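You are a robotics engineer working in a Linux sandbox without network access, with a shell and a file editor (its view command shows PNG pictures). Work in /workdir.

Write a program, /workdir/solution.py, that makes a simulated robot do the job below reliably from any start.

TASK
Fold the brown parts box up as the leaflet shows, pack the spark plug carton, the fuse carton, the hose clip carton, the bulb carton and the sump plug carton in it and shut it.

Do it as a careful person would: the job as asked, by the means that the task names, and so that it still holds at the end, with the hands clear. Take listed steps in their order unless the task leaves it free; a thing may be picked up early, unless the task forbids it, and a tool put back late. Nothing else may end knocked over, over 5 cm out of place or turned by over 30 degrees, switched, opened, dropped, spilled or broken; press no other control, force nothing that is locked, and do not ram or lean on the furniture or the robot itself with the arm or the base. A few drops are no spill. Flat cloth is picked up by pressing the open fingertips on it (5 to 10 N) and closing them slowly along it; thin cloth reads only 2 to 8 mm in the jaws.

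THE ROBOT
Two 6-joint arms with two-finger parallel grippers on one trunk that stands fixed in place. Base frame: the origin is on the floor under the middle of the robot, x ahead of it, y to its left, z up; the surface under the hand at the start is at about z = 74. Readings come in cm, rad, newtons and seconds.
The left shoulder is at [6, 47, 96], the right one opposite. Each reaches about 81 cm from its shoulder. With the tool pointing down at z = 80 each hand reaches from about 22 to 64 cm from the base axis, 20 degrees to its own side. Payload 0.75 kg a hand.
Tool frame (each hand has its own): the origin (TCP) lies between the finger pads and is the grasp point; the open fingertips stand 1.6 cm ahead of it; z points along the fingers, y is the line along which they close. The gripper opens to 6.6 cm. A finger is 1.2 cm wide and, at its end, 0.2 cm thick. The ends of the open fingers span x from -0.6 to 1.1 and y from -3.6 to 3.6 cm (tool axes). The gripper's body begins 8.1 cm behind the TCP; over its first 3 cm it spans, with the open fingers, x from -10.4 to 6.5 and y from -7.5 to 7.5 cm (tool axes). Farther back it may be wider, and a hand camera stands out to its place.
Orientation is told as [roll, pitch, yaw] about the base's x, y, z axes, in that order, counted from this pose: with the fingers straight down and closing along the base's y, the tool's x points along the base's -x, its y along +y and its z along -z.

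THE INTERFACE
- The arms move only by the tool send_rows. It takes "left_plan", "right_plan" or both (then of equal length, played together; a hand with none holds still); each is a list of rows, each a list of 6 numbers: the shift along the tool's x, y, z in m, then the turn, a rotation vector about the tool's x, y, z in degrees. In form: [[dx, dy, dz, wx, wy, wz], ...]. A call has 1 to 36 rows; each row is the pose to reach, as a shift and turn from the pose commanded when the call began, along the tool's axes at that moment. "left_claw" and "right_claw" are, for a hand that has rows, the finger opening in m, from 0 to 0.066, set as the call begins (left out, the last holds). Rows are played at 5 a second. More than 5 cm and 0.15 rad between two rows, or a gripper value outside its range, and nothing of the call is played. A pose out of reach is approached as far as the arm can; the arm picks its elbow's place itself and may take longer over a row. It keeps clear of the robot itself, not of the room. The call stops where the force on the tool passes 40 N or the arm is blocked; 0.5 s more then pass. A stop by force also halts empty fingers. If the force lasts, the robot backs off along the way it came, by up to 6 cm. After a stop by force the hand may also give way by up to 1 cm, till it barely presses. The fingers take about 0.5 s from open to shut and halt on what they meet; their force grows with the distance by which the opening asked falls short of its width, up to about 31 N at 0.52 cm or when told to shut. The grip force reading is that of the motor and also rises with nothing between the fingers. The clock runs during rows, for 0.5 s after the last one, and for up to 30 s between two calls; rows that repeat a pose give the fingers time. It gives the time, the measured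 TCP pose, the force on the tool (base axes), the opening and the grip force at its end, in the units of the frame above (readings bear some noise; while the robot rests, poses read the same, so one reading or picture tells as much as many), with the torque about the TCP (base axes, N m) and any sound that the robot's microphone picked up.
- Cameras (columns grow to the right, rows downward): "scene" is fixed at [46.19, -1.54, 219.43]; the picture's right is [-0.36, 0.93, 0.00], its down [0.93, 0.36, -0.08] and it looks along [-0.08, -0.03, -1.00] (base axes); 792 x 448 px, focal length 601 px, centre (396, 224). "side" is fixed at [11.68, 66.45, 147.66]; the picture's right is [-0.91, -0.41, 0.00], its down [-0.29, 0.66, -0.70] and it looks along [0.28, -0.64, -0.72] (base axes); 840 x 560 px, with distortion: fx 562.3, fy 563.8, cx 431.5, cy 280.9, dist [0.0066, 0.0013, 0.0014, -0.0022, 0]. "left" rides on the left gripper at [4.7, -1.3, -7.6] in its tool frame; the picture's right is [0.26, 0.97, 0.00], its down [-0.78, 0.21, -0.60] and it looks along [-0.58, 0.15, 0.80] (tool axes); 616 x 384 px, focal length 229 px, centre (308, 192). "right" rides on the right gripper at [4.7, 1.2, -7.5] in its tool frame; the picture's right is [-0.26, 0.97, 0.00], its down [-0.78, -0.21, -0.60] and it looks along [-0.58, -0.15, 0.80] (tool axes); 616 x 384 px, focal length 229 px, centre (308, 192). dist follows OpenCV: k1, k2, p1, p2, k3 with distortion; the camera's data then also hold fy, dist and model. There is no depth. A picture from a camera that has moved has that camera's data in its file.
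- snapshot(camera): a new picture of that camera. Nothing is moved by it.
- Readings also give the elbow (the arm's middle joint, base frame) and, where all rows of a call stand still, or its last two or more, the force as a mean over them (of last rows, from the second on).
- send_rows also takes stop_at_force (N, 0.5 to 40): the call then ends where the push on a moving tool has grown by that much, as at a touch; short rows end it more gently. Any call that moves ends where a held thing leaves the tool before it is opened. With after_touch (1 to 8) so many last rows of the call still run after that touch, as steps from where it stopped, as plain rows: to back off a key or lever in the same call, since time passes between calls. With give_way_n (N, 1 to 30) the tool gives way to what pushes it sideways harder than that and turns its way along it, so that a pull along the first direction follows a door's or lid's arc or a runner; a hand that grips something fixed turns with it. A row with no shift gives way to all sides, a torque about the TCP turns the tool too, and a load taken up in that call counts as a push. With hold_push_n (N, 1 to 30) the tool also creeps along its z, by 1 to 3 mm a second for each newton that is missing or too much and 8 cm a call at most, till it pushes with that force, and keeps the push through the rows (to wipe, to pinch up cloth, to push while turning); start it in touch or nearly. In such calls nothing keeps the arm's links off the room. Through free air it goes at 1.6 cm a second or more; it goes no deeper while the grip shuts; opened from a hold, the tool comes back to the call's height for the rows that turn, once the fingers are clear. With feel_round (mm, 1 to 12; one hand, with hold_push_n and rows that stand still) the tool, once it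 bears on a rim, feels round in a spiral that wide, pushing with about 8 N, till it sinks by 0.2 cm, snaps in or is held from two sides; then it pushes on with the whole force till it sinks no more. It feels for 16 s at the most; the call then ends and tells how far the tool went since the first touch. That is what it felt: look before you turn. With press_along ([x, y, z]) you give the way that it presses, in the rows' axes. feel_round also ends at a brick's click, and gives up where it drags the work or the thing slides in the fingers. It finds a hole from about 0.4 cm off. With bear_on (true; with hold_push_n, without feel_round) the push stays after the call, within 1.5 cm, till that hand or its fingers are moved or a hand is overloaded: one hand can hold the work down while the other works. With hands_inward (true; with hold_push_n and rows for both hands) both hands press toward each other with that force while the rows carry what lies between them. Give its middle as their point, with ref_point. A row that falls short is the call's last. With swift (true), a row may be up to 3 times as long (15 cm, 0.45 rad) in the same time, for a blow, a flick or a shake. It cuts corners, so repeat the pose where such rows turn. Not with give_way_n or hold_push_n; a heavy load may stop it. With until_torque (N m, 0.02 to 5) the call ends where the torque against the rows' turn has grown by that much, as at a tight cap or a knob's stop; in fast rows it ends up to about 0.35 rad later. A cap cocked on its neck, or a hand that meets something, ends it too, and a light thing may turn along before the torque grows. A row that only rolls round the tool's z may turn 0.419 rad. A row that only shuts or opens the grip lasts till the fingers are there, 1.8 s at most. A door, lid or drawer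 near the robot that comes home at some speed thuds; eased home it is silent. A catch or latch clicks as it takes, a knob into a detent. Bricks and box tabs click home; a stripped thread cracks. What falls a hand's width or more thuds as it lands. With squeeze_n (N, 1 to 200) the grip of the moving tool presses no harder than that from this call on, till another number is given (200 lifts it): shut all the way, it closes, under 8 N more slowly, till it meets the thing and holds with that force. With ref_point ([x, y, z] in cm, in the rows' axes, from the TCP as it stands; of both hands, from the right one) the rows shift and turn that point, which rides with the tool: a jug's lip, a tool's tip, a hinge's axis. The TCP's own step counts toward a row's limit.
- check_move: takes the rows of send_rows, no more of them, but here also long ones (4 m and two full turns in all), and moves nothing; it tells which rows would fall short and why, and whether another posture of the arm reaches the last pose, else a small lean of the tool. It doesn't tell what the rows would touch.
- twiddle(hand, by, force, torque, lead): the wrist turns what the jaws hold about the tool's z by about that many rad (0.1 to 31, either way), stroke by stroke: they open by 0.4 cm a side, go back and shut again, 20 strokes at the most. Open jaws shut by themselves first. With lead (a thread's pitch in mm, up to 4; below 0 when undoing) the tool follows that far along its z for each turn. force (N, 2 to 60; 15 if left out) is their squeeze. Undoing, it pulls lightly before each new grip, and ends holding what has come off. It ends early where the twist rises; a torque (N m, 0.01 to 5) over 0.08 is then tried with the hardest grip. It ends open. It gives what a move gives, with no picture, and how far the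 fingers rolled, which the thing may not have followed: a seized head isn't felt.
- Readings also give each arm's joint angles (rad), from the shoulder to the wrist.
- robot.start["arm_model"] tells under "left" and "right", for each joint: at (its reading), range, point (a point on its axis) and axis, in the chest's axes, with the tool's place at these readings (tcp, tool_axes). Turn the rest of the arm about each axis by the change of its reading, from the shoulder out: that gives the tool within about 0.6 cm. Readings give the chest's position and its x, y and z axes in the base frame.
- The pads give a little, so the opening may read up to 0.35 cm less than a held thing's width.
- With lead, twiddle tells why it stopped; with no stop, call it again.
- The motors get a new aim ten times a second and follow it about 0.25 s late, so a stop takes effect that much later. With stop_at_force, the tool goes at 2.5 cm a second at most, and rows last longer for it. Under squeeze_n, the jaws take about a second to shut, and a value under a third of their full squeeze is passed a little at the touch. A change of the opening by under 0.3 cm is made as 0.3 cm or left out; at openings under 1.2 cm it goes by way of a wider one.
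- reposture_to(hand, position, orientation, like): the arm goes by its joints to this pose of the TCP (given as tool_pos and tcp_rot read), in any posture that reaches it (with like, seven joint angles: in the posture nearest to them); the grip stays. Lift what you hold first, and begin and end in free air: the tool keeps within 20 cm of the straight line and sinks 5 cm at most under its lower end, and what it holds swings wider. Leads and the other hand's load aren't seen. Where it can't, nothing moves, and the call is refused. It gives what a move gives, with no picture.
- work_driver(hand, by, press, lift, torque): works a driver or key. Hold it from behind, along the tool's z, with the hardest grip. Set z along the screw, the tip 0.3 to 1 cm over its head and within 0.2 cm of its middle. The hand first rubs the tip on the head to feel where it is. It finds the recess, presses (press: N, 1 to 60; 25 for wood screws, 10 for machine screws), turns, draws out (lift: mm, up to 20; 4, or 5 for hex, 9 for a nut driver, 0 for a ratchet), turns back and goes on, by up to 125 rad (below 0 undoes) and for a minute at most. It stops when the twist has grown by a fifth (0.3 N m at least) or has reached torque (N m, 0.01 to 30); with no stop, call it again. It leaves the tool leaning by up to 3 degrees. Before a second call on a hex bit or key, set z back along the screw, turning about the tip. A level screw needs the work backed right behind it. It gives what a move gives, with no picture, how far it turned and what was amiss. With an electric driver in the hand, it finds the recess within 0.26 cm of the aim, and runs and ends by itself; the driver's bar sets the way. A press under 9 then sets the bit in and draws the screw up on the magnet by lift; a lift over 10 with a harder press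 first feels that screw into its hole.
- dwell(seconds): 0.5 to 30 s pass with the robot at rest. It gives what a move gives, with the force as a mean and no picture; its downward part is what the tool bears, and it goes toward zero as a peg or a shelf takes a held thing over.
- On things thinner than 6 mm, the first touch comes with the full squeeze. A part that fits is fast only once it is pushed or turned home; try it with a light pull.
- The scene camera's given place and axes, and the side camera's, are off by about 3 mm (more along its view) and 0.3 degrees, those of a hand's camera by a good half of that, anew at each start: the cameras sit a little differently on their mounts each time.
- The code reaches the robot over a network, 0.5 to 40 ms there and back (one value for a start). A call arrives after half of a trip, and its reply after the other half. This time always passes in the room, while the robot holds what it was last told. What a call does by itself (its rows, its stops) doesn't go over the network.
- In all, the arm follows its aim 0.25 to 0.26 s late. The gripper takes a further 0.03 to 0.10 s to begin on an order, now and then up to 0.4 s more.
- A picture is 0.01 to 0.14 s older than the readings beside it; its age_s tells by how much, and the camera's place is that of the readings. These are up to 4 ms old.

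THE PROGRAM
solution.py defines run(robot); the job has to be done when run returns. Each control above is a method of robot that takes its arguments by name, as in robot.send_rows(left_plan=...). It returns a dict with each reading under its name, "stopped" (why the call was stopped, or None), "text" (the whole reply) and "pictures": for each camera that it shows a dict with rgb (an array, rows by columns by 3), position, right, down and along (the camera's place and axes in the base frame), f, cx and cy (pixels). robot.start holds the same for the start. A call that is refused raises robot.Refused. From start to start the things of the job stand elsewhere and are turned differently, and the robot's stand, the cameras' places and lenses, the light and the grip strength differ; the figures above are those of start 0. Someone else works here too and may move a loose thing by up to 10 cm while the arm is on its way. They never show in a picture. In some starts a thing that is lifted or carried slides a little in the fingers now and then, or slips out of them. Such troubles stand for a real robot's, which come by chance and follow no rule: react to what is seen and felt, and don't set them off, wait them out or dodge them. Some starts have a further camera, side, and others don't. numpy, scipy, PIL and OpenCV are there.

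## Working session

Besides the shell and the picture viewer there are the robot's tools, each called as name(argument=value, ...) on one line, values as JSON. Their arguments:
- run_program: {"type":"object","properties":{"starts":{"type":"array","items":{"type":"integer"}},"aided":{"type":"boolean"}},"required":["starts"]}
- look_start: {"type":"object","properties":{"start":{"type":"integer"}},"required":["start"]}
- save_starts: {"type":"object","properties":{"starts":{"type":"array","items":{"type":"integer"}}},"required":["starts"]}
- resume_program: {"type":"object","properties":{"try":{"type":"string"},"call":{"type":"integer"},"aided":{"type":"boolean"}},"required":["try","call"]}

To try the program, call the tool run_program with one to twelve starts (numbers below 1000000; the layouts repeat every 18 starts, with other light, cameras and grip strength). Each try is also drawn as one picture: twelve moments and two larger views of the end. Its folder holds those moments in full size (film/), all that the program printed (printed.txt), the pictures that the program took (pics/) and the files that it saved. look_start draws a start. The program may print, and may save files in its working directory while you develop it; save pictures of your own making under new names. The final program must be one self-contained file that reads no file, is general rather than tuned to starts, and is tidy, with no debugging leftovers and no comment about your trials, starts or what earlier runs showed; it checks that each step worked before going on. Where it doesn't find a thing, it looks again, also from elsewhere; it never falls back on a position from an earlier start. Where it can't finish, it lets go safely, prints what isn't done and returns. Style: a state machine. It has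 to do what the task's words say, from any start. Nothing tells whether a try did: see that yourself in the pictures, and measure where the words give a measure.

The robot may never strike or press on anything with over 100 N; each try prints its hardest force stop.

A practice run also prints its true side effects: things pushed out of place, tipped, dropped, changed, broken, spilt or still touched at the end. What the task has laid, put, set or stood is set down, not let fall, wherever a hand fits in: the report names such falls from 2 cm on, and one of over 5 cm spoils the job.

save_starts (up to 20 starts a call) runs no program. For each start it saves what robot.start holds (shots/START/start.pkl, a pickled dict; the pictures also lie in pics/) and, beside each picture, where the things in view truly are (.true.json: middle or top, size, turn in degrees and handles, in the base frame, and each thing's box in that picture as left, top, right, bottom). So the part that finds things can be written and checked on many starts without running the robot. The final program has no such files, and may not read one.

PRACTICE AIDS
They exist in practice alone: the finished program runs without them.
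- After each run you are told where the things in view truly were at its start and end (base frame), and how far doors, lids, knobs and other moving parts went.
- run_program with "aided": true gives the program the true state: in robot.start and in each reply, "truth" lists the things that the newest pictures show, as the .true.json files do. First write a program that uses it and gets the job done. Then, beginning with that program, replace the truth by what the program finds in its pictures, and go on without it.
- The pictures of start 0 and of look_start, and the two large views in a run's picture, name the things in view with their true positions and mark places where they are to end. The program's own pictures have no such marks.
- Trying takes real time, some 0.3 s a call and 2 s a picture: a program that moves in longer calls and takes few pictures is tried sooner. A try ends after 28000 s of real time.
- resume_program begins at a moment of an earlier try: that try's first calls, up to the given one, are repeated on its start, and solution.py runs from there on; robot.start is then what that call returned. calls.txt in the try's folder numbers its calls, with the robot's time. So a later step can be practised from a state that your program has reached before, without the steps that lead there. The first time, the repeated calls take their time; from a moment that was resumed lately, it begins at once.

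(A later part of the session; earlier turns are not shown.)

View /workdir/dev/v.png

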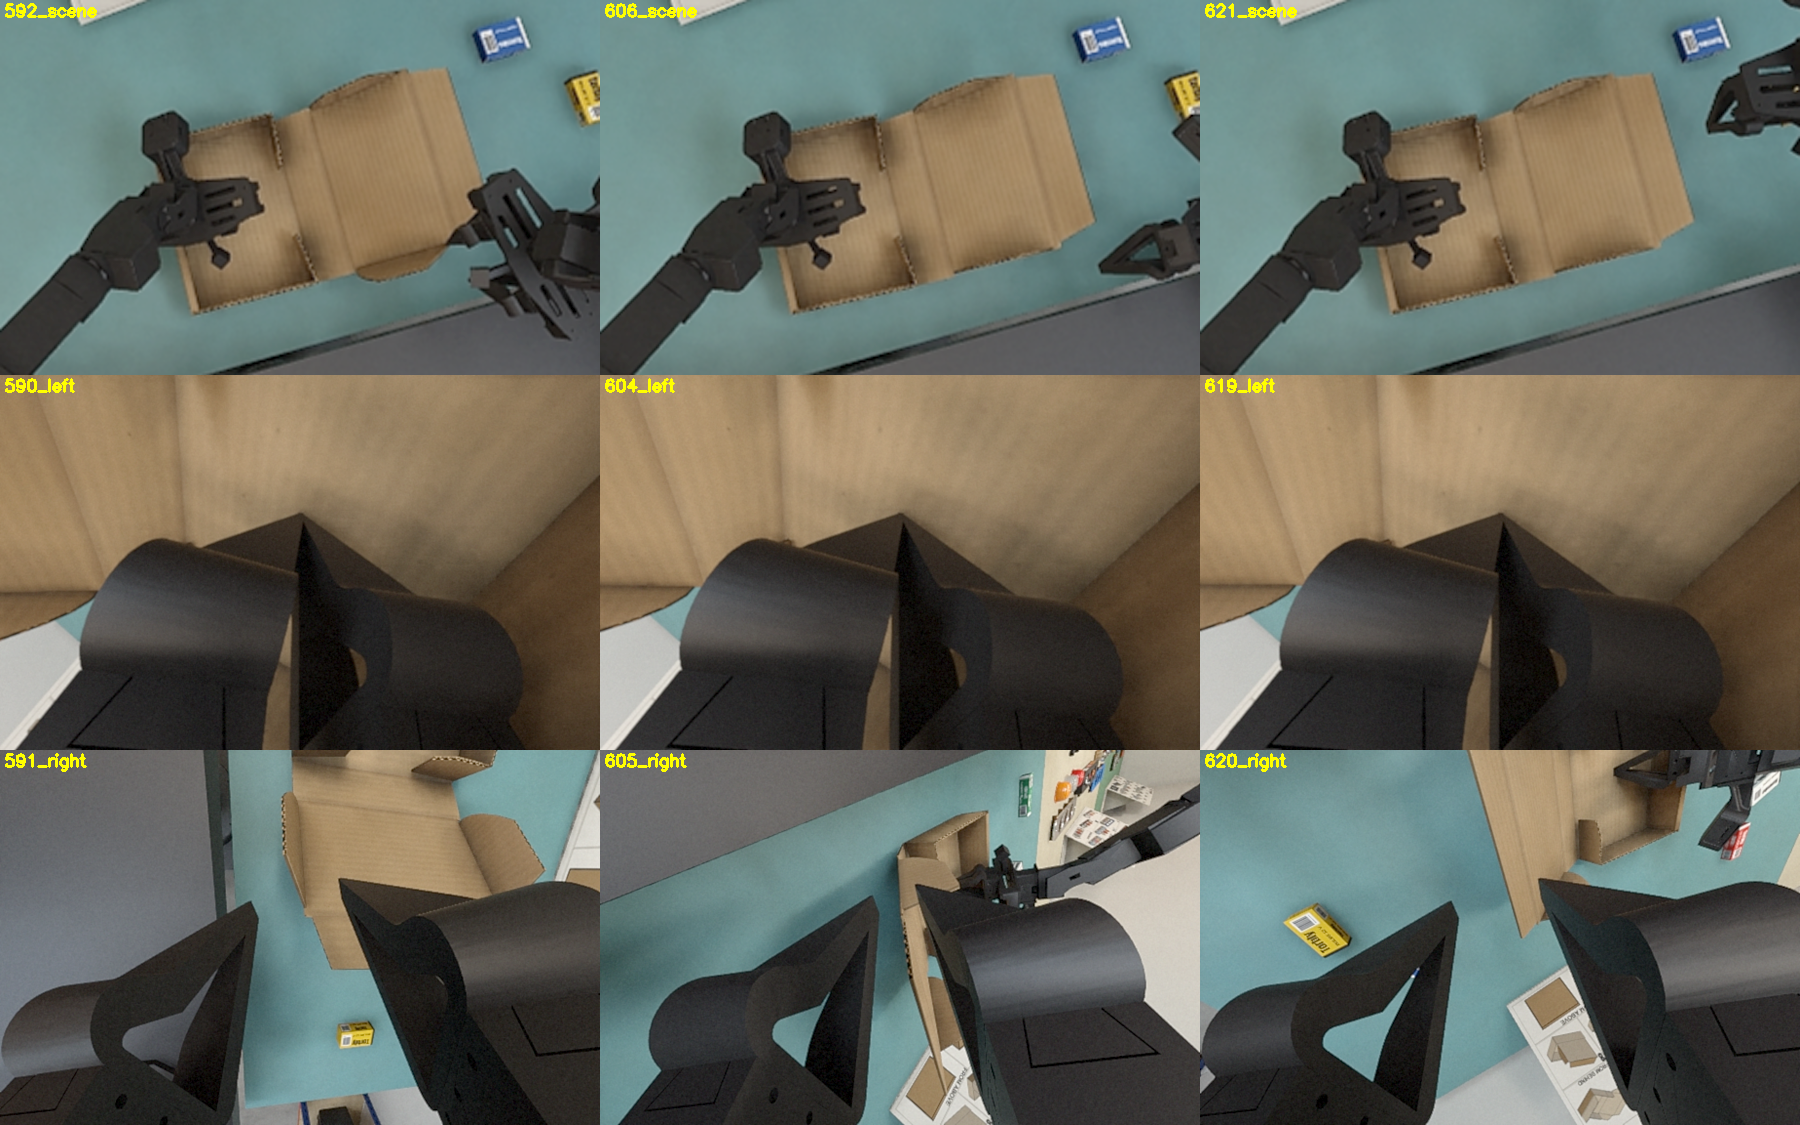

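```bash
cd /workdir; ls runs | tail -15; cat src/f_*.py
```

```text
083_start38
084_start38
085_start38
086_start67
086_start68
086_start69
086_start70
086_start71
086_start72
086_start73
086_start74
086_start75
086_start76
086_start77
086_start78
# ---------------------------------------------------------------- folding

# A flat panel as a fingertip meets it: a point on its hinge, the way out to its edge and how far that is,
# the way along the edge to which the tool may lean, the tool's x, the opening, the tool's outward lean,
# and the push that makes the edge stick.
Edge = namedtuple('Edge', 'root out length flank x gap tilt push')
FRONT_CHAIN, BACK_CHAIN = ('front', 'top', 'inner'), ('back', 'lid', 'flap')
FINGER_HALF_WIDTH = 0.6
FINGER_UNDER = 0.55  # height at which a fingertip slides under a lifted edge


def bearing(degrees):
    """Direction across the box, from the lid's way up and over toward the front."""
    return vec(0, cos(degrees), sin(degrees))


class Folding(CartonHandling):
    """The folds. Card springs back, so each one is bent well past square and held for a while."""

    SET_TIME = 9

    def edge_tip(self, edge, radius, height, aside=0, yaw=0):
        """The pose with the outer fingertip at a distance from the hinge and at a height."""
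        fingers = -unit(Z + edge.out * sin(edge.tilt) / cos(edge.tilt) + edge.flank * sin(aside) / cos(aside))
        x = edge.x * cos(yaw) + edge.out * sin(yaw) * (edge.x @ edge.flank)
        return self.tool(edge.root + edge.out * radius + Z * height, fingers, x, edge.out, edge.gap)

    def pry(self, arm, edge, lift, push, curl=0.0):
        """Start a flat panel: one corner of a fingertip lifts its cut edge a little by friction,
        then the other corner is twisted in under it and carries it up.

        Gives the edge with its root at the height at which the fingertip met the table.
        """
        holder, length, out = self.other(arm), edge.length, edge.out
        level, dipped, under = (0, 10), (14, 10), (14, -12)

        def tip(radius, height, twist=level):
            aside, yaw = twist
            return self.edge_tip(edge, radius + FINGER_HALF_WIDTH * abs(sin(yaw)),
                                 height - FINGER_HALF_WIDTH * sin(aside), aside=aside, yaw=yaw)

        def on_arc(angle, twist, loose=0.0):
            radius = length * cos(curl * angle / 2)
            return tip(radius * cos(angle) + loose, radius * sin(angle), twist)

        def press(poses, angle, force, upward, **how):
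            force = -(out * cos(angle) + Z * sin(angle)) * force + (Z * cos(angle) - out * sin(angle)) * upward
            self.play(self.plan(arm, poses, force, **how),
                      self.plan(holder, [holder.goal], -force * [0.6, 0.6, 0] - 27 * Z))

        self.reach(arm, tip(length + 0.9, 1.2), 7, edge.gap)
        height = -0.2
        self.go(arm, [tip(length + 0.7, height)], -2 * Z, step=0.5, rest=2)
        ground = height + arm.pose.p[2] - arm.goal.p[2]
        for short, force in ((0.35, 1.5), (0.1, 3), (0, push), (0, push)):
            height += np.clip((arm.force[2] - 7) / 60, -0.12, 0.3)  # on the table, but free to slide
            press([tip(length + short, height)], 0, force, -2, rest=2)
        edge = edge._replace(root=edge.root + Z * ground)
        first = math.degrees(0.8 / length)
        press([on_arc(first, level)], first, push, 1, step=0.16)
        press([on_arc(first, dipped), on_arc(first, under)], first, push, 1, turn=0.05)
        press([on_arc(lift * share, under) for share in (0.35, 0.5)], 0.35 * lift, 0.55 * push, 1, step=0.3)
        press([on_arc(lift * share, under) for share in (0.75, 1)], 0.6 * lift, 0.5 * push, 1, step=0.4, rest=3)
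        press([on_arc(lift, under, 0.3)], 0, 0, 0, rest=1)
        self.go(arm, [self.edge_tip(edge, length + 1.2, length * sin(lift))], step=1)
        return edge

    def start_panel(self, arm, edge, hinges, lift, gap_needed, curl=0.0):
        """Pry until the panel's edge stays clear of the table by a gap, harder each time."""
        def gap():
            R, t = (each[list(PANELS).index(hinges[-1])] for each in self.box.frames())
            return (R @ (edge.root + edge.out * edge.length) + t)[2] - TABLE

        if gap() > gap_needed + 1.2:  # a smaller gap cannot be told from afar
            return edge
        for extra in (0, 1, 2.5):
            felt = self.pry(arm, edge, lift, edge.push + extra, curl)
            self.look({hinge: (0, 45) for hinge in hinges}, arm)
            if gap() > gap_needed:
                return felt
        raise Trouble(f'the {hinges[-1]} does not come up')

    # ---- sides and ears

    def ear_grip(self, side, angle, back=0.0):
        """The grip on a front ear's root that stays the same while its side is raised to an angle."""
        fingers = lean(38, -Y)
        bend = math.degrees(math.atan(cos(angle) * cos(38) / sin(38)))
        up, inward = vec(side * cos(angle), 0, sin(angle)), vec(-side * sin(angle), 0, cos(angle))
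        along, face = -Y * cos(bend) + inward * sin(bend), inward * cos(bend) + Y * sin(bend)
        point = vec(side * 10.17, -7.09, CARD / 2) + 3.7 * up + 1.6 * along - fingers * back
        return self.tool(point, fingers, np.cross(fingers, face), depth=1.2)

    def raise_side(self, side):
        """Lift the front ear, take hold of it and carry the side up by it."""
        arm, ear = self.front, sided('front ear', side)
        edge = Edge(vec(side * 12.6, -7.09, 0), -Y, 5.99, -side * X, X, 4.6, 12, 7.5)
        ground = self.start_panel(arm, edge, [ear], 46, 0.9).root[2]

        def under(y, height):
            return self.tool((side * 13.87, y, ground + height), lean(38, -Y), X, -Y, 4.6)

        self.go(arm, [under(-15, 3), under(-14.2, FINGER_UNDER)], claw=4.6, step=1.5, rest=1, learn=True)
        self.go(arm, [under(-12, FINGER_UNDER - 0.1), under(-10.9, FINGER_UNDER)], step=0.5)
        self.go(arm, [self.ear_grip(side, 0, 1.3)], claw=1.6, step=0.4, rest=1)
        self.go(arm, [self.ear_grip(side, 0)], step=0.4, rest=1)
        self.pinch(arm, ear)
        for start, end, force in ((0, 15, 3), (15, 35, 4.5), (35, 60, 4.5), (60, 85, 3), (85, 108, 1)):
            way = unit(self.box.axes.T @ (self.ear_grip(side, end + 1).p - self.ear_grip(side, end - 1).p))
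            grips = [self.ear_grip(side, angle) for angle in np.linspace(start, end, 5)[1:]]
            self.go(arm, grips, force * way, step=0.5)
        self.dwell(4)
        self.relax(arm)
        self.go(arm, [self.ear_grip(side, 90)], claw=OPEN, rest=1)
        self.box.angle.update({ear: -27, sided('back ear', side): -27})  # both have trailed on the table

    def crease_side(self, side, top):
        """With the open fingers astride a raised side, press it over to an angle with the outer one."""
        arm, x = self.front, self.box.axes.T @ self.ear_grip(side, 90).R[:, 0]

        def outside(angle):
            point = (side * (10.17 + 3.9 * cos(angle) + 0.15 * sin(angle)), -2.5,
                     0.3 + 3.9 * sin(angle) - 0.15 * cos(angle))
            return self.tool(point, lean(38, -Y), x, side * X)

        self.go(arm, [self.tool((side * 13.8, -2.5, 3.4), lean(38, -Y), x, side * X)], claw=OPEN)
        for start, end, force in ((75, 90, 2), (90, 125, 3), (125, top, 10)):
            self.go(arm, [outside(angle) for angle in np.linspace(start, end, 4)[1:]],
                    force * vec(-side * sin(end), 0, cos(end)), step=0.5, rest=1)
        self.dwell(self.SET_TIME)
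        self.go(arm, [outside(top - 10)], NO_PUSH)
        self.go(arm, [outside(angle) for angle in np.arange(top - 20, 65, -10)])
        self.rise(arm, 8)
        self.look({sided('side', side): (0, 120), sided('front ear', side): (-48, 0)}, arm)

    def turn_front_ear(self, side, top):
        """Grip an upright ear from above and swing it in about its hinge."""
        arm, ear = self.front, sided('front ear', side)
        wall = self.box.angle[sided('side', side)]

        def grip(angle):
            along = vec(-side * sin(angle), -cos(angle), 0)
            return self.tool(vec(side * (10.17 + 4 * cos(wall)), -7.09, 3.2) + 4.7 * along, -Z, -side * along)

        first = max(self.box.angle[ear], -14)
        self.reach(arm, grip(first), 6, 6.2 if first < 50 else 3, 0.2)
        self.pinch(arm, ear)
        self.go(arm, [grip(angle) for angle in (*np.arange(first + 10, top, 10), top)], step=0.8, turn=0.11, rest=1)
        self.dwell(self.SET_TIME)
        self.go(arm, [grip(angle) for angle in (*np.arange(top - 10, 90, -10), 88)], step=0.8, turn=0.11, rest=1)
        self.go(arm, [arm.goal], claw=2, rest=2)
        self.rise(arm, 7)
        self.look({ear: (0, 130)}, arm)

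    def sweep_back_ear(self, side, top):
        """Push a back ear round with the closed fingers."""
        arm = self.rear

        def behind(angle, clear=0.0):
            along, inward = vec(-side * sin(angle), cos(angle), 0), vec(-side * cos(angle), -sin(angle), 0)
            point = vec(side * 10.17, 7.09, 2.1) + 4.6 * along - inward * (0.7 + clear)
            return self.tool(point, lean(35, Y - 0.4 * side * X))

        first = self.box.angle[sided('back ear', side)] - 25
        self.reach(arm, behind(first - 5, 1.3), 7, 0, 0.4)
        self.go(arm, [behind(angle) for angle in (*np.arange(first, top, 15), top)],
                vec(-side * cos(top), -sin(top), 0), rest=1)
        self.dwell(self.SET_TIME)
        self.go(arm, [behind(angle) for angle in np.arange(top - 10, 55, -15)], NO_PUSH)
        self.rise(arm, 8)
        self.look({sided('back ear', side): (0, 130)}, arm)

    # ---- the rolled front wall

    @staticmethod
    def on_inner_wall(folds, along, off=0.0, x=5.6):
        """A point on the inner wall, given the angles of front wall, wall top and inner wall."""
        front, top, inner = 180 - np.cumsum(folds)
        return (vec(x, -7.42, CARD / 2) + 5.3 * bearing(front) + 0.68 * bearing(top)
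                + along * bearing(inner) + off * bearing(inner + 90))

    def inner_grip(self, folds, back=0.0):
        return self.tool(self.on_inner_wall(folds, 2.9 + back), lean(90 - sum(folds), -Y), depth=1.2)

    def inner_grips(self, start, end, count=3):
        return [self.inner_grip(folds) for folds in np.linspace(start, end, count + 1)[1:]]

    def raise_front(self):
        """Lift the inner wall's edge, take hold of it, stand the front wall up and crease the inner wall."""
        arm = self.front
        edge = Edge(vec(0, -7.42, 0), -Y, 11.15, X, X, 4.6, 12, 6)
        ground = self.start_panel(arm, edge, ['front', 'inner'], 36, 0.9, curl=0.6).root[2]

        def under(point):
            return self.tool(point, lean(45, -Y), X, -Y, 4.6)

        self.swing(arm, under((5.6, -20.5, 4)), claw=4.6)
        self.go(arm, [under((5.6, -19.5, ground + FINGER_UNDER))], rest=1, learn=True)
        self.go(arm, [under((5.6, -17.6, ground + FINGER_UNDER - 0.1)),
                      under(self.on_inner_wall((14, 5, 5), 3.7, 0.3))], 1.5 * Y, step=0.5)
        taken, upright, bent, over, rest = (32, 7, 6), (87, 6, 5), (55, 8, 35), (27, 10, 83), (42, 6, 47)
        self.go(arm, [self.inner_grip(taken, 1.2)], claw=1.6, step=0.5, rest=1)
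        self.go(arm, [self.inner_grip(taken)], NO_PUSH, step=0.4, rest=1)
        self.pinch(arm, 'inner wall')
        self.go(arm, self.inner_grips(taken, upright, 5), 2 * Y, step=0.7)
        self.dwell(4)
        self.go(arm, self.inner_grips(upright, bent) + self.inner_grips(bent, over), -2 * Z, step=0.4)
        self.dwell(5)
        self.go(arm, self.inner_grips(over, rest), NO_PUSH)
        self.go(arm, [self.inner_grip(rest, 1), self.inner_grip(rest, 5)], claw=4)
        self.box.angle.update(zip(FRONT_CHAIN, rest))

    def astride_front(self, folds, shift=0.0):
        """Pose and opening with one finger on the inner wall and the other low on the front wall."""
        upright = folds if folds[0] >= 86 else (86, 14, 56)
        foot = vec(5.6, -7.42, CARD / 2) + 2.7 * bearing(180 - upright[0]) + 0.15 * bearing(270 - upright[0])
        span = self.on_inner_wall(upright, 3, 0.15) - foot
        tilt, gap = np.clip(math.degrees(math.atan2(span[2], span[1])), 0, 60), np.linalg.norm(span)
        return self.tool(self.on_inner_wall(folds, 3, 0.15) + shift, lean(tilt, -Y), X, Y, gap), gap

    def roll_front(self):
        """Close the fingers astride the front wall, so that the inner wall curls down over the ears."""
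        arm, rest = self.front, (42, 6, 47)
        approach = [self.astride_front(rest, shift)[0] for shift in (vec(0, -7, 6), vec(0, -6, 1), -3 * Y)]
        self.go(arm, approach, claw=self.astride_front(rest)[1], step=2, rest=1)
        self.go(arm, [self.astride_front(folds)[0] for folds in (rest, (58, 8, 49), (72, 11, 52), (86, 14, 56))],
                vec(0, 1.5, -2), step=0.7)
        for folds in ((88, 15, 70), (88, 16, 85), (88, 18, 100), (88, 22, 115), (88, 35, 120)):
            pose, gap = self.astride_front(folds)
            self.go(arm, [pose], -3 * Z * (folds[2] < 110), claw=gap, step=0.5, turn=0.06, rest=1)
            if arm.force[2] > 22:
                raise Trouble('the inner wall jams')

    def clamp_front(self):
        """Squeeze the rolled wall shut; the fingertips follow its foot down, and the tabs ride over the floor."""
        arm = self.front

        def astride(y, z, inward=0.3):
            return self.tool((5.4, y, z), lean(22, X + inward * Y))

        self.box.angle.update(zip(FRONT_CHAIN, (52, 35, 82)))  # as it springs back if it is let go
        self.go(arm, [astride(-6.7, 2.8, 0)], -2 * Z, claw=2.6, rest=1)
        self.go(arm, [astride(-6.35, 2.3)], -3 * Z, claw=3.3, step=0.4, rest=1)
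        self.go(arm, [astride(-6.5, 1.7)], claw=2.2, step=0.3, rest=1)
        for _ in range(12):
            self.go(arm, [astride(-6.9, 1.0)], -2 * Z, claw=0, step=0.3, rest=7)
            if 0.5 < arm.gap < 1.15:
                return self.go(arm, [astride(-7.05, 1.0, 0)], -6 * Z, rest=1)
            self.go(arm, [astride(-6.6, 0.5 + 0.6 * arm.gap)], NO_PUSH, claw=min(arm.gap + 0.6, OPEN), rest=2)
        raise Trouble('the front wall does not close up')

    def latch_front(self):
        """Let the rear hand keep the tabs over their slots, while the front hand presses them home.

        Its fingertips stand askew: one corner pushes the tab, the other bears on the floor behind the slot.
        """
        front, rear = self.front, self.rear

        def at_tab(y, z):
            return self.tool((-5.9, y, z), lean(44, Y + 0.36 * X), vec(1, -0.36, 0.12))

        self.relax(rear)
        self.go(rear, [self.tool((0, 2.5, 1.5), lean(30, Y)), at_tab(0, 1.5), at_tab(-4.8, 1.05)],
                step=1.5, rest=1, learn=True)
        self.go(rear, [at_tab(-6.4, 0.85)], -2 * Y, step=0.3, rest=2)
        self.go(rear, [at_tab(-6.4, 0.5)], vec(0, -5, -2), step=0.3, rest=2)
        self.go(rear, [rear.goal], vec(0, -5, -11), rest=2)
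        self.go(front, [front.goal], NO_PUSH, claw=2.2, rest=2)
        self.draw_back(front, 8)
        self.go(front, [self.on_wall_top(-7.5, 8), self.on_wall_top(-6, 7)], claw=0, step=2, rest=1, learn=True)
        self.press_wall_top(32)
        self.go(rear, [at_tab(-6.4, 1.65)], -4 * Y, step=0.3, rest=2)
        self.dwell(2)
        self.go(rear, [at_tab(-4.8, 1.85)], NO_PUSH, step=0.3)
        self.draw_back(rear, 6)
        self.rise(rear, 8)
        self.dwell(3)
        self.let_go(front, 5)

    def on_wall_top(self, y, z, x=4.5):
        return self.tool((x, y, z), lean(52, -Y))

    def press_wall_top(self, force, x=4.5):
        """Bear on the front wall's top with the fingers' flank, harder step by step, until the arm feels a force."""
        arm = self.front
        if not arm.push.any():
            self.go(arm, [self.on_wall_top(-6, 5.5, x)], -5 * Z, step=0.3, rest=1)
        for _ in range(4):
            missing = force - np.linalg.norm(arm.force)
            if missing < 1.5:
                return
            self.go(arm, [self.on_wall_top(-6, 5.35, x)], (arm.push[2] - 0.75 * missing) * Z, rest=3)

    # ---- back wall, wings and flap

    @staticmethod
    def on_lid(back, lid, along=13.8):
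        """A point on the lid's middle line, given the angles of back wall and lid."""
        return vec(0, 7.42, CARD / 2) + 5.27 * bearing(back) + along * bearing(back + lid)

    def flap_grip(self, folds, back=0.0, slant=0):
        """The grip on the flap, given the angles of back wall, lid and flap; it may slant toward the robot."""
        out = bearing(sum(folds))
        fingers = -out * cos(slant) - X * sin(slant)
        return self.tool(self.on_lid(*folds[:2]) + 2.6 * out - back * fingers, fingers, depth=1.2)

    def flap_grips(self, start, end, slant=0):
        return [self.flap_grip(folds, slant=slant) for folds in np.linspace(start, end, 11)[1:]]

    def raise_back(self, ground):
        """Get a finger under the pried flap, take hold of it and carry the back wall up by it."""
        arm = self.rear

        def under(point):
            return self.tool(point, lean(45, Y), X, Y, 4.6)

        self.swing(arm, under((0, 33, 4)), claw=4.6)
        self.go(arm, [under((0, 31.9, ground + FINGER_UNDER))], rest=1, learn=True)
        self.go(arm, [under((0, 29.7, ground + FINGER_UNDER - 0.1)), under((0, 29, 2)), under((0, 28.6, 4))],
                -1.5 * Y, step=0.5)
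        taken, upright, rest = (24, 3, 18), (90, 10, -22), (45, 8, 8)
        self.go(arm, [self.flap_grip(taken, 1)], claw=1.6, step=0.7, rest=1)
        self.go(arm, [self.flap_grip(taken)], NO_PUSH, step=0.4, rest=1)
        self.pinch(arm, 'flap')
        self.go(arm, self.flap_grips(taken, upright), Z, step=1.5, rest=1)
        self.dwell(self.SET_TIME)
        self.go(arm, self.flap_grips(upright, rest), NO_PUSH, step=2)
        self.go(arm, [self.flap_grip(rest, 0.5), self.flap_grip(rest, 7)], claw=OPEN, step=1.5, rest=1)
        self.box.angle.update(zip(BACK_CHAIN, rest))

    def at_wing(self, side, outward, inward, slope, angle=0, slant=0):
        """The pose with the fingers coming down a slope along a wing's hinge, in the wing's plane at an angle.

        Their tips lie so far outward of the hinge, and so far off the lid toward its inner side.
        """
        back, lid = self.box.angle['back'], self.box.angle['lid']
        out = side * X * cos(angle) + bearing(slope + 90) * sin(angle)
        point = self.on_lid(back, lid, 10) + side * (9.69 + outward) * X + inward * bearing(back + lid + 90)
        return self.tool(point, -bearing(slope) * cos(slant) - out * sin(slant), side * out)

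    def come_in(self, arm, pose, claw):
        """Come to a pose along the fingers, and settle just before it."""
        self.swing(arm, Pose(pose.p - 8 * pose.R[:, 2], pose.R), claw=claw)
        self.go(arm, [Pose(pose.p - 3.5 * pose.R[:, 2], pose.R)], step=2, rest=1, learn=True)
        self.settle(arm, 0.25)
        self.go(arm, [pose], rest=1)

    def turn_wing(self, side, top):
        """Grip a wing and swing it in about its hinge."""
        arm, wing = self.rear, sided('wing', side)
        first = self.box.angle[wing]

        def grip(angle):  # a flat wing is taken askew, which keeps the wrist bent
            return self.at_wing(side, 3 * cos(angle), 3 * sin(angle), 55, max(angle, 36), 20)

        self.come_in(arm, grip(first), OPEN)
        self.pinch(arm, wing, 1.1)
        self.go(arm, [grip(angle) for angle in np.linspace(first, top, 12)[1:]], turn=0.11, rest=1)
        self.dwell(4)
        self.go(arm, [grip(angle) for angle in np.linspace(top, 0.6 * top, 6)[1:]], turn=0.11)
        self.go(arm, [arm.goal], claw=4, rest=1)
        self.draw_back(arm, 8, rest=1)
        self.look({'back': (15, 75), wing: (0, 120)}, arm)

    def iron_wing(self, side, top):
        """Slide the fingers in over a turned wing, one of them behind the lid, and so bend it over to an angle."""
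        arm, wide, narrow = self.rear, 4.4, 4.5 * sin(top) + CARD
        slope = self.box.angle['back'] + self.box.angle['lid'] - 2

        def astride(outward, gap, clear):
            return self.at_wing(side, outward, gap / 2 - CARD / 2 - clear, slope)

        self.come_in(arm, astride(5.2, wide, 1.1), wide)
        self.go(arm, [astride(0.4, wide, 1.1)], -side * X, step=0.7, rest=1)
        self.go(arm, [astride(-1.3, wide, 0.7)], step=0.4, rest=1)
        if np.linalg.norm(arm.pose.p - arm.goal.p) < 1.4:
            self.go(arm, [astride(-3.4, narrow, 0.1)], claw=narrow, step=0.4, rest=1)
            self.dwell(self.SET_TIME)
        self.go(arm, [astride(3.5, narrow, 0.1)], NO_PUSH)  # if they opened now, they would catch the wing's edge
        self.draw_back(arm, 8, rest=1)
        self.look({'back': (15, 75), sided('wing', side): (0, 125)}, arm)

    def crease_flap(self, top):
        """Grip the flap and bend it over to an angle; the lid is let down a little, so that the hand can follow."""
        arm, first = self.rear, [self.box.angle[hinge] for hinge in BACK_CHAIN]
        over, rest = (34, 2, top), (*first[:2], 0.6 * top)
        self.come_in(arm, self.flap_grip(first, slant=25), 5.5)
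        self.pinch(arm, 'flap')
        self.go(arm, self.flap_grips(first, over, 25), bearing(40), turn=0.11, rest=1)
        self.dwell(self.SET_TIME)
        self.go(arm, self.flap_grips(over, rest, 25), NO_PUSH, turn=0.11)
        self.go(arm, [arm.goal], claw=4, rest=1)
        self.draw_back(arm, 6)
        self.stand_by(arm)
        self.look({'flap': (0, 125), 'back': (15, 75)}, arm)

    # ---- the lid

    def behind_lid(self, back, lid=0.0, along=10.5, off=0.0):
        """The pose with the closed fingertips on the lid's outer face, at these two folds."""
        point = self.on_lid(back, lid, along) + (0.15 + off) * bearing(back + lid - 90)
        return self.tool(point, lean(np.interp(back + lid, (10, 40, 120, 180), (35, 45, 45, 25)), Y))

    def on_flap(self, lid, flap, along=3.1):
        """The pose with the closed fingertips on the flap's outer face, at these two folds."""
        point = (vec(0, 7.42, 5.42) + 13.8 * bearing(90 + lid)
                 + along * bearing(90 + lid + flap) + 0.3 * bearing(lid + flap))
        return self.tool(point, lean(58, -Y))

    def sweep_lid(self):
        """Bring the lid halfway over, while the front hand steadies the box."""
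        front, rear, behind = self.front, self.rear, self.behind_lid
        self.swing(front, self.on_wall_top(-11, 11, 0), claw=0)
        self.go(front, [self.on_wall_top(-6, 7, 0)], step=2, rest=1, learn=True)
        self.settle(front, 0.4)
        self.press_wall_top(16, 0)
        self.reach(rear, behind(17, 0, 17), 8, 0, 0.4)
        self.go(rear, [behind(back) for back in (25, 40, 55, 70, 80, 88)], -Y, step=1.5)
        self.go(rear, [behind(90, lid) for lid in (10, 20, 30, 40, 50)], -2 * Z)
        self.box.angle.update(back=90, lid=50)
        self.relax(front)
        self.draw_back(front, 6)

    def tuck_flap(self):
        """Bend the flap in past the front wall as the lid comes down; farther if it lands on the wall."""
        front, rear, behind, on_flap = self.front, self.rear, self.behind_lid, self.on_flap
        for bend in (110, 116, 122):
            self.swing(front, on_flap(50, 20, 7.5))
            self.go(front, [on_flap(50, 30)], step=2, rest=1, learn=True)
            self.settle(front, 0.3)
            self.go(front, [on_flap(50, 60), on_flap(50, 84), on_flap(50, bend - 1)], Y, step=0.6)
            self.play(self.plan(rear, [behind(90, lid) for lid in (58, 66, 74)], -2.5 * Z, step=0.5, rest=1),
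                      self.plan(front, [on_flap(58, bend), on_flap(66, bend), on_flap(74, bend, 2.5)], step=0.5))
            self.go(rear, [behind(90, 80)], step=0.4, rest=1)
            inside = rear.pose.p[2] < rear.goal.p[2] + 0.6
            self.relax(front)
            self.draw_back(front, 3.5 if inside else 6)
            if inside:
                return
            self.go(rear, [behind(90, lid) for lid in (70, 60, 50)], -Z, step=0.7, rest=1)
        raise Trouble('the flap does not go in')

    def press_lid(self):
        """Press the lid home and hold it until its crease has set."""
        arm = self.rear
        self.go(arm, [self.behind_lid(90, 90)], step=0.4, rest=1)
        self.go(arm, [arm.goal], vec(0, -1, -7), rest=3)
        self.dwell(self.SET_TIME)
        self.relax(arm)
        self.go(arm, [self.behind_lid(90, 90, off=12)], rest=2)
        self.box.angle.update(back=90, lid=90, flap=90)
```

```bash
cd /workdir; cat src/g_*.py
```

```text
# ---------------------------------------------------------------- the job

class State(Enum):
    SURVEY = 'find the blank and calibrate the arms'
    SIDES = 'fold the sides up'
    FRONT_EARS = 'turn the front ears in'
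    FRONT_WALL = 'roll the front wall over the ears'
    BACK_EARS = 'turn the back ears in'
    BACK_WALL = 'raise the back wall'
    WINGS = "fold the lid's wings in and crease its flap"
    PACK = 'pack the cartons'
    SHUT = 'shut the lid'
    DONE = 'take the hands away'


# The hinges that a step works on, with the range in which a failure may leave each.
UNSURE = {State.SIDES: {'side': (0, 111), 'front ear': (-51, 54)},
          State.FRONT_EARS: {'front ear': (-51, 120)},
          State.FRONT_WALL: {'front': (0, 93)},
          State.BACK_EARS: {'back ear': (-45, 120)},
          State.BACK_WALL: {'back': (0, 75), 'flap': (0, 60)},
          State.WINGS: {'back': (15, 75), 'wing': (0, 120), 'flap': (0, 120)},
          State.SHUT: {'back': (0, 93), 'lid': (0, 93)}}


class Job(Folding):
    """The state machine: each state does its step, checks it and names the next state."""

    TRIES = 4

    def run(self, state=State.SURVEY):
        failures = Counter()
        troubled = False
        while state is not State.DONE:
            try:
                if troubled and state is not State.SURVEY:
                    self.take_stock(state)
                state, troubled = getattr(self, state.name.lower())(), False
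            except (Trouble, self.robot.Refused) as trouble:
                print(f'Could not {state.value}: {trouble}')
                troubled = True
                attempt = state, len(self.packed), self.carrying is None
                failures[attempt] += 1
                self.come_clear()
                if failures[attempt] >= self.TRIES:
                    steps = list(State)
                    print('Not done:', '; '.join(step.value for step in steps[steps.index(state):-1]))
                    return
        print('The box is folded, packed and shut.')

    def come_clear(self):
        """Ease off, let go of whatever is held, and take both hands away."""
        for arm in self.arms:
            try:
                if self.carrying and self.carrying[0] is arm:
                    self.put_back()
                self.play(arm.line([arm.goal], push=NO_PUSH, rest=2))
                if arm.gap > 0.05:
                    self.play(arm.line([arm.goal], claw=min(arm.gap + 2.5, OPEN), rest=2))
                if arm.goal.p[2] < TABLE + 20:
                    self.draw_back(arm, 6)
                    self.rise(arm, 6)
            except (Trouble, self.robot.Refused) as trouble:
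                print(f'Could not free the {arm.name} hand: {trouble}')
        for arm in self.arms:
            try:
                self.stow(arm)
            except (Trouble, self.robot.Refused) as trouble:
                print(f'Could not stow the {arm.name} hand: {trouble}')

    def take_stock(self, state):
        """Find everything anew after a failure, with the folds that the failed step may have changed."""
        self.look()
        self.find_cartons()
        self.stand_by(self.front)
        self.look({hinge: span for hinge in HINGES for name, span in UNSURE.get(state, {}).items()
                   if hinge in (name, sided(name, 1), sided(name, -1))})

    def overbend(self, hinge, crease, top, low, aim):
        """Crease a hinge until it rests at no less than an angle, farther over each time."""
        for _ in range(3):
            if self.box.angle[hinge] >= low:
                return
            crease(top)
            top = min(top + max(0, aim - self.box.angle[hinge]) / 0.6, top + 15, 168)
        if self.box.angle[hinge] < low - 6:
            raise Trouble(f'the {hinge} springs back to {self.box.angle[hinge]:.0f} degrees')

    def survey(self):
        for arm in self.arms:
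            self.reposture(arm, vec(20, 66 * arm.side, 104))
        self.scene_pose = None
        self.find_blank()
        self.calibrate_on_blank()
        self.find_cartons()
        return State.SIDES

    def sides(self):
        self.bring_box_to(FOLDING_PLACE)
        self.hold_down(self.rear, 2.5)
        for side in (1, -1):
            self.stand_by(self.front)
            if self.box.angle[sided('side', side)] < 50:
                self.raise_side(side)
            self.overbend(sided('side', side), partial(self.crease_side, side), 150, 84, 92)
        self.let_go(self.rear)
        return State.FRONT_EARS

    def front_ears(self):
        self.bring_box_to(FOLDING_PLACE)
        self.hold_down(self.rear, 15)
        for side in (-1, 1):
            self.overbend(sided('front ear', side), partial(self.turn_front_ear, side), 151, 79, 88)
        self.swing(self.front, self.tool((0, -19, 11), lean(12, -Y)), claw=4.6)
        self.let_go(self.rear)
        return State.FRONT_WALL

    def front_wall(self):
        self.bring_box_to(FOLDING_PLACE)
        self.hold_down(self.rear, 2.5)
        if self.box.angle['inner'] < 40:
            self.raise_front()
        self.roll_front()
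        self.clamp_front()
        self.latch_front()
        sprung = dict(self.box.angle)
        self.box.angle.update(zip(FRONT_CHAIN, (90, 90, 90)))
        if self.look({'front': (35, 95)})['front'] < 80:
            self.box.angle = sprung
            raise Trouble('the tabs do not hold')
        return State.BACK_EARS

    def back_ears(self):
        self.bring_box_to(FOLDING_PLACE, 1.6)
        self.reach(self.front, self.on_wall_top(-6, 7), 4, 0, 0.4)
        self.press_wall_top(22)
        for side in (1, -1):
            self.overbend(sided('back ear', side), partial(self.sweep_back_ear, side), 156, 86, 95)
        self.stand_by(self.rear)
        self.let_go(self.front, 5)
        return State.BACK_WALL

    def back_wall(self):
        self.look()
        self.bring_box_to(PACKING_PLACE)
        if self.box.angle['back'] < 25:
            self.hold_down(self.front, 15.5, 38)
            edge = self.start_panel(self.rear, Edge(vec(0, 26.49, 0), Y, 4.51, X, X, 6.4, 7, 9), ['flap'], 48, 0.8)
            self.let_go(self.front)
            self.hold_down(self.front, 0, 22)
            self.raise_back(edge.root[2])
            self.let_go(self.front)
        if self.look({'back': (0, 75), 'lid': (-15, 30)}, self.rear)['back'] < 25:
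            raise Trouble('the back wall stays down')
        return State.WINGS

    def wings(self):
        self.bring_box_to(PACKING_PLACE, 1.6)
        self.hold_down(self.front, 0.5, 28)
        for side in (-1, 1):
            wing = sided('wing', side)
            self.overbend(wing, partial(self.turn_wing, side), 112, 52, 62)
            self.overbend(wing, partial(self.iron_wing, side), 158, 86, 94)
            self.stand_by(self.rear)
        self.overbend('flap', self.crease_flap, 122, 64, 72)
        self.let_go(self.front, 12)
        return State.PACK

    def pack(self):
        for carton in self.cartons:
            if carton not in self.packed:
                self.pack_carton(carton)
        return State.SHUT

    def shut(self):
        self.stow_all(but=self.front)
        self.sweep_lid()
        self.tuck_flap()
        self.press_lid()
        self.stand_by(self.front)
        lid = self.look({'lid': (60, 96)}, self.front)['lid']
        self.stow(*self.arms)
        if lid < 78 or self.cartons_show():
            raise Trouble('the lid does not stay shut')
        return State.DONE


def run(robot):
    Job(robot).run()
```

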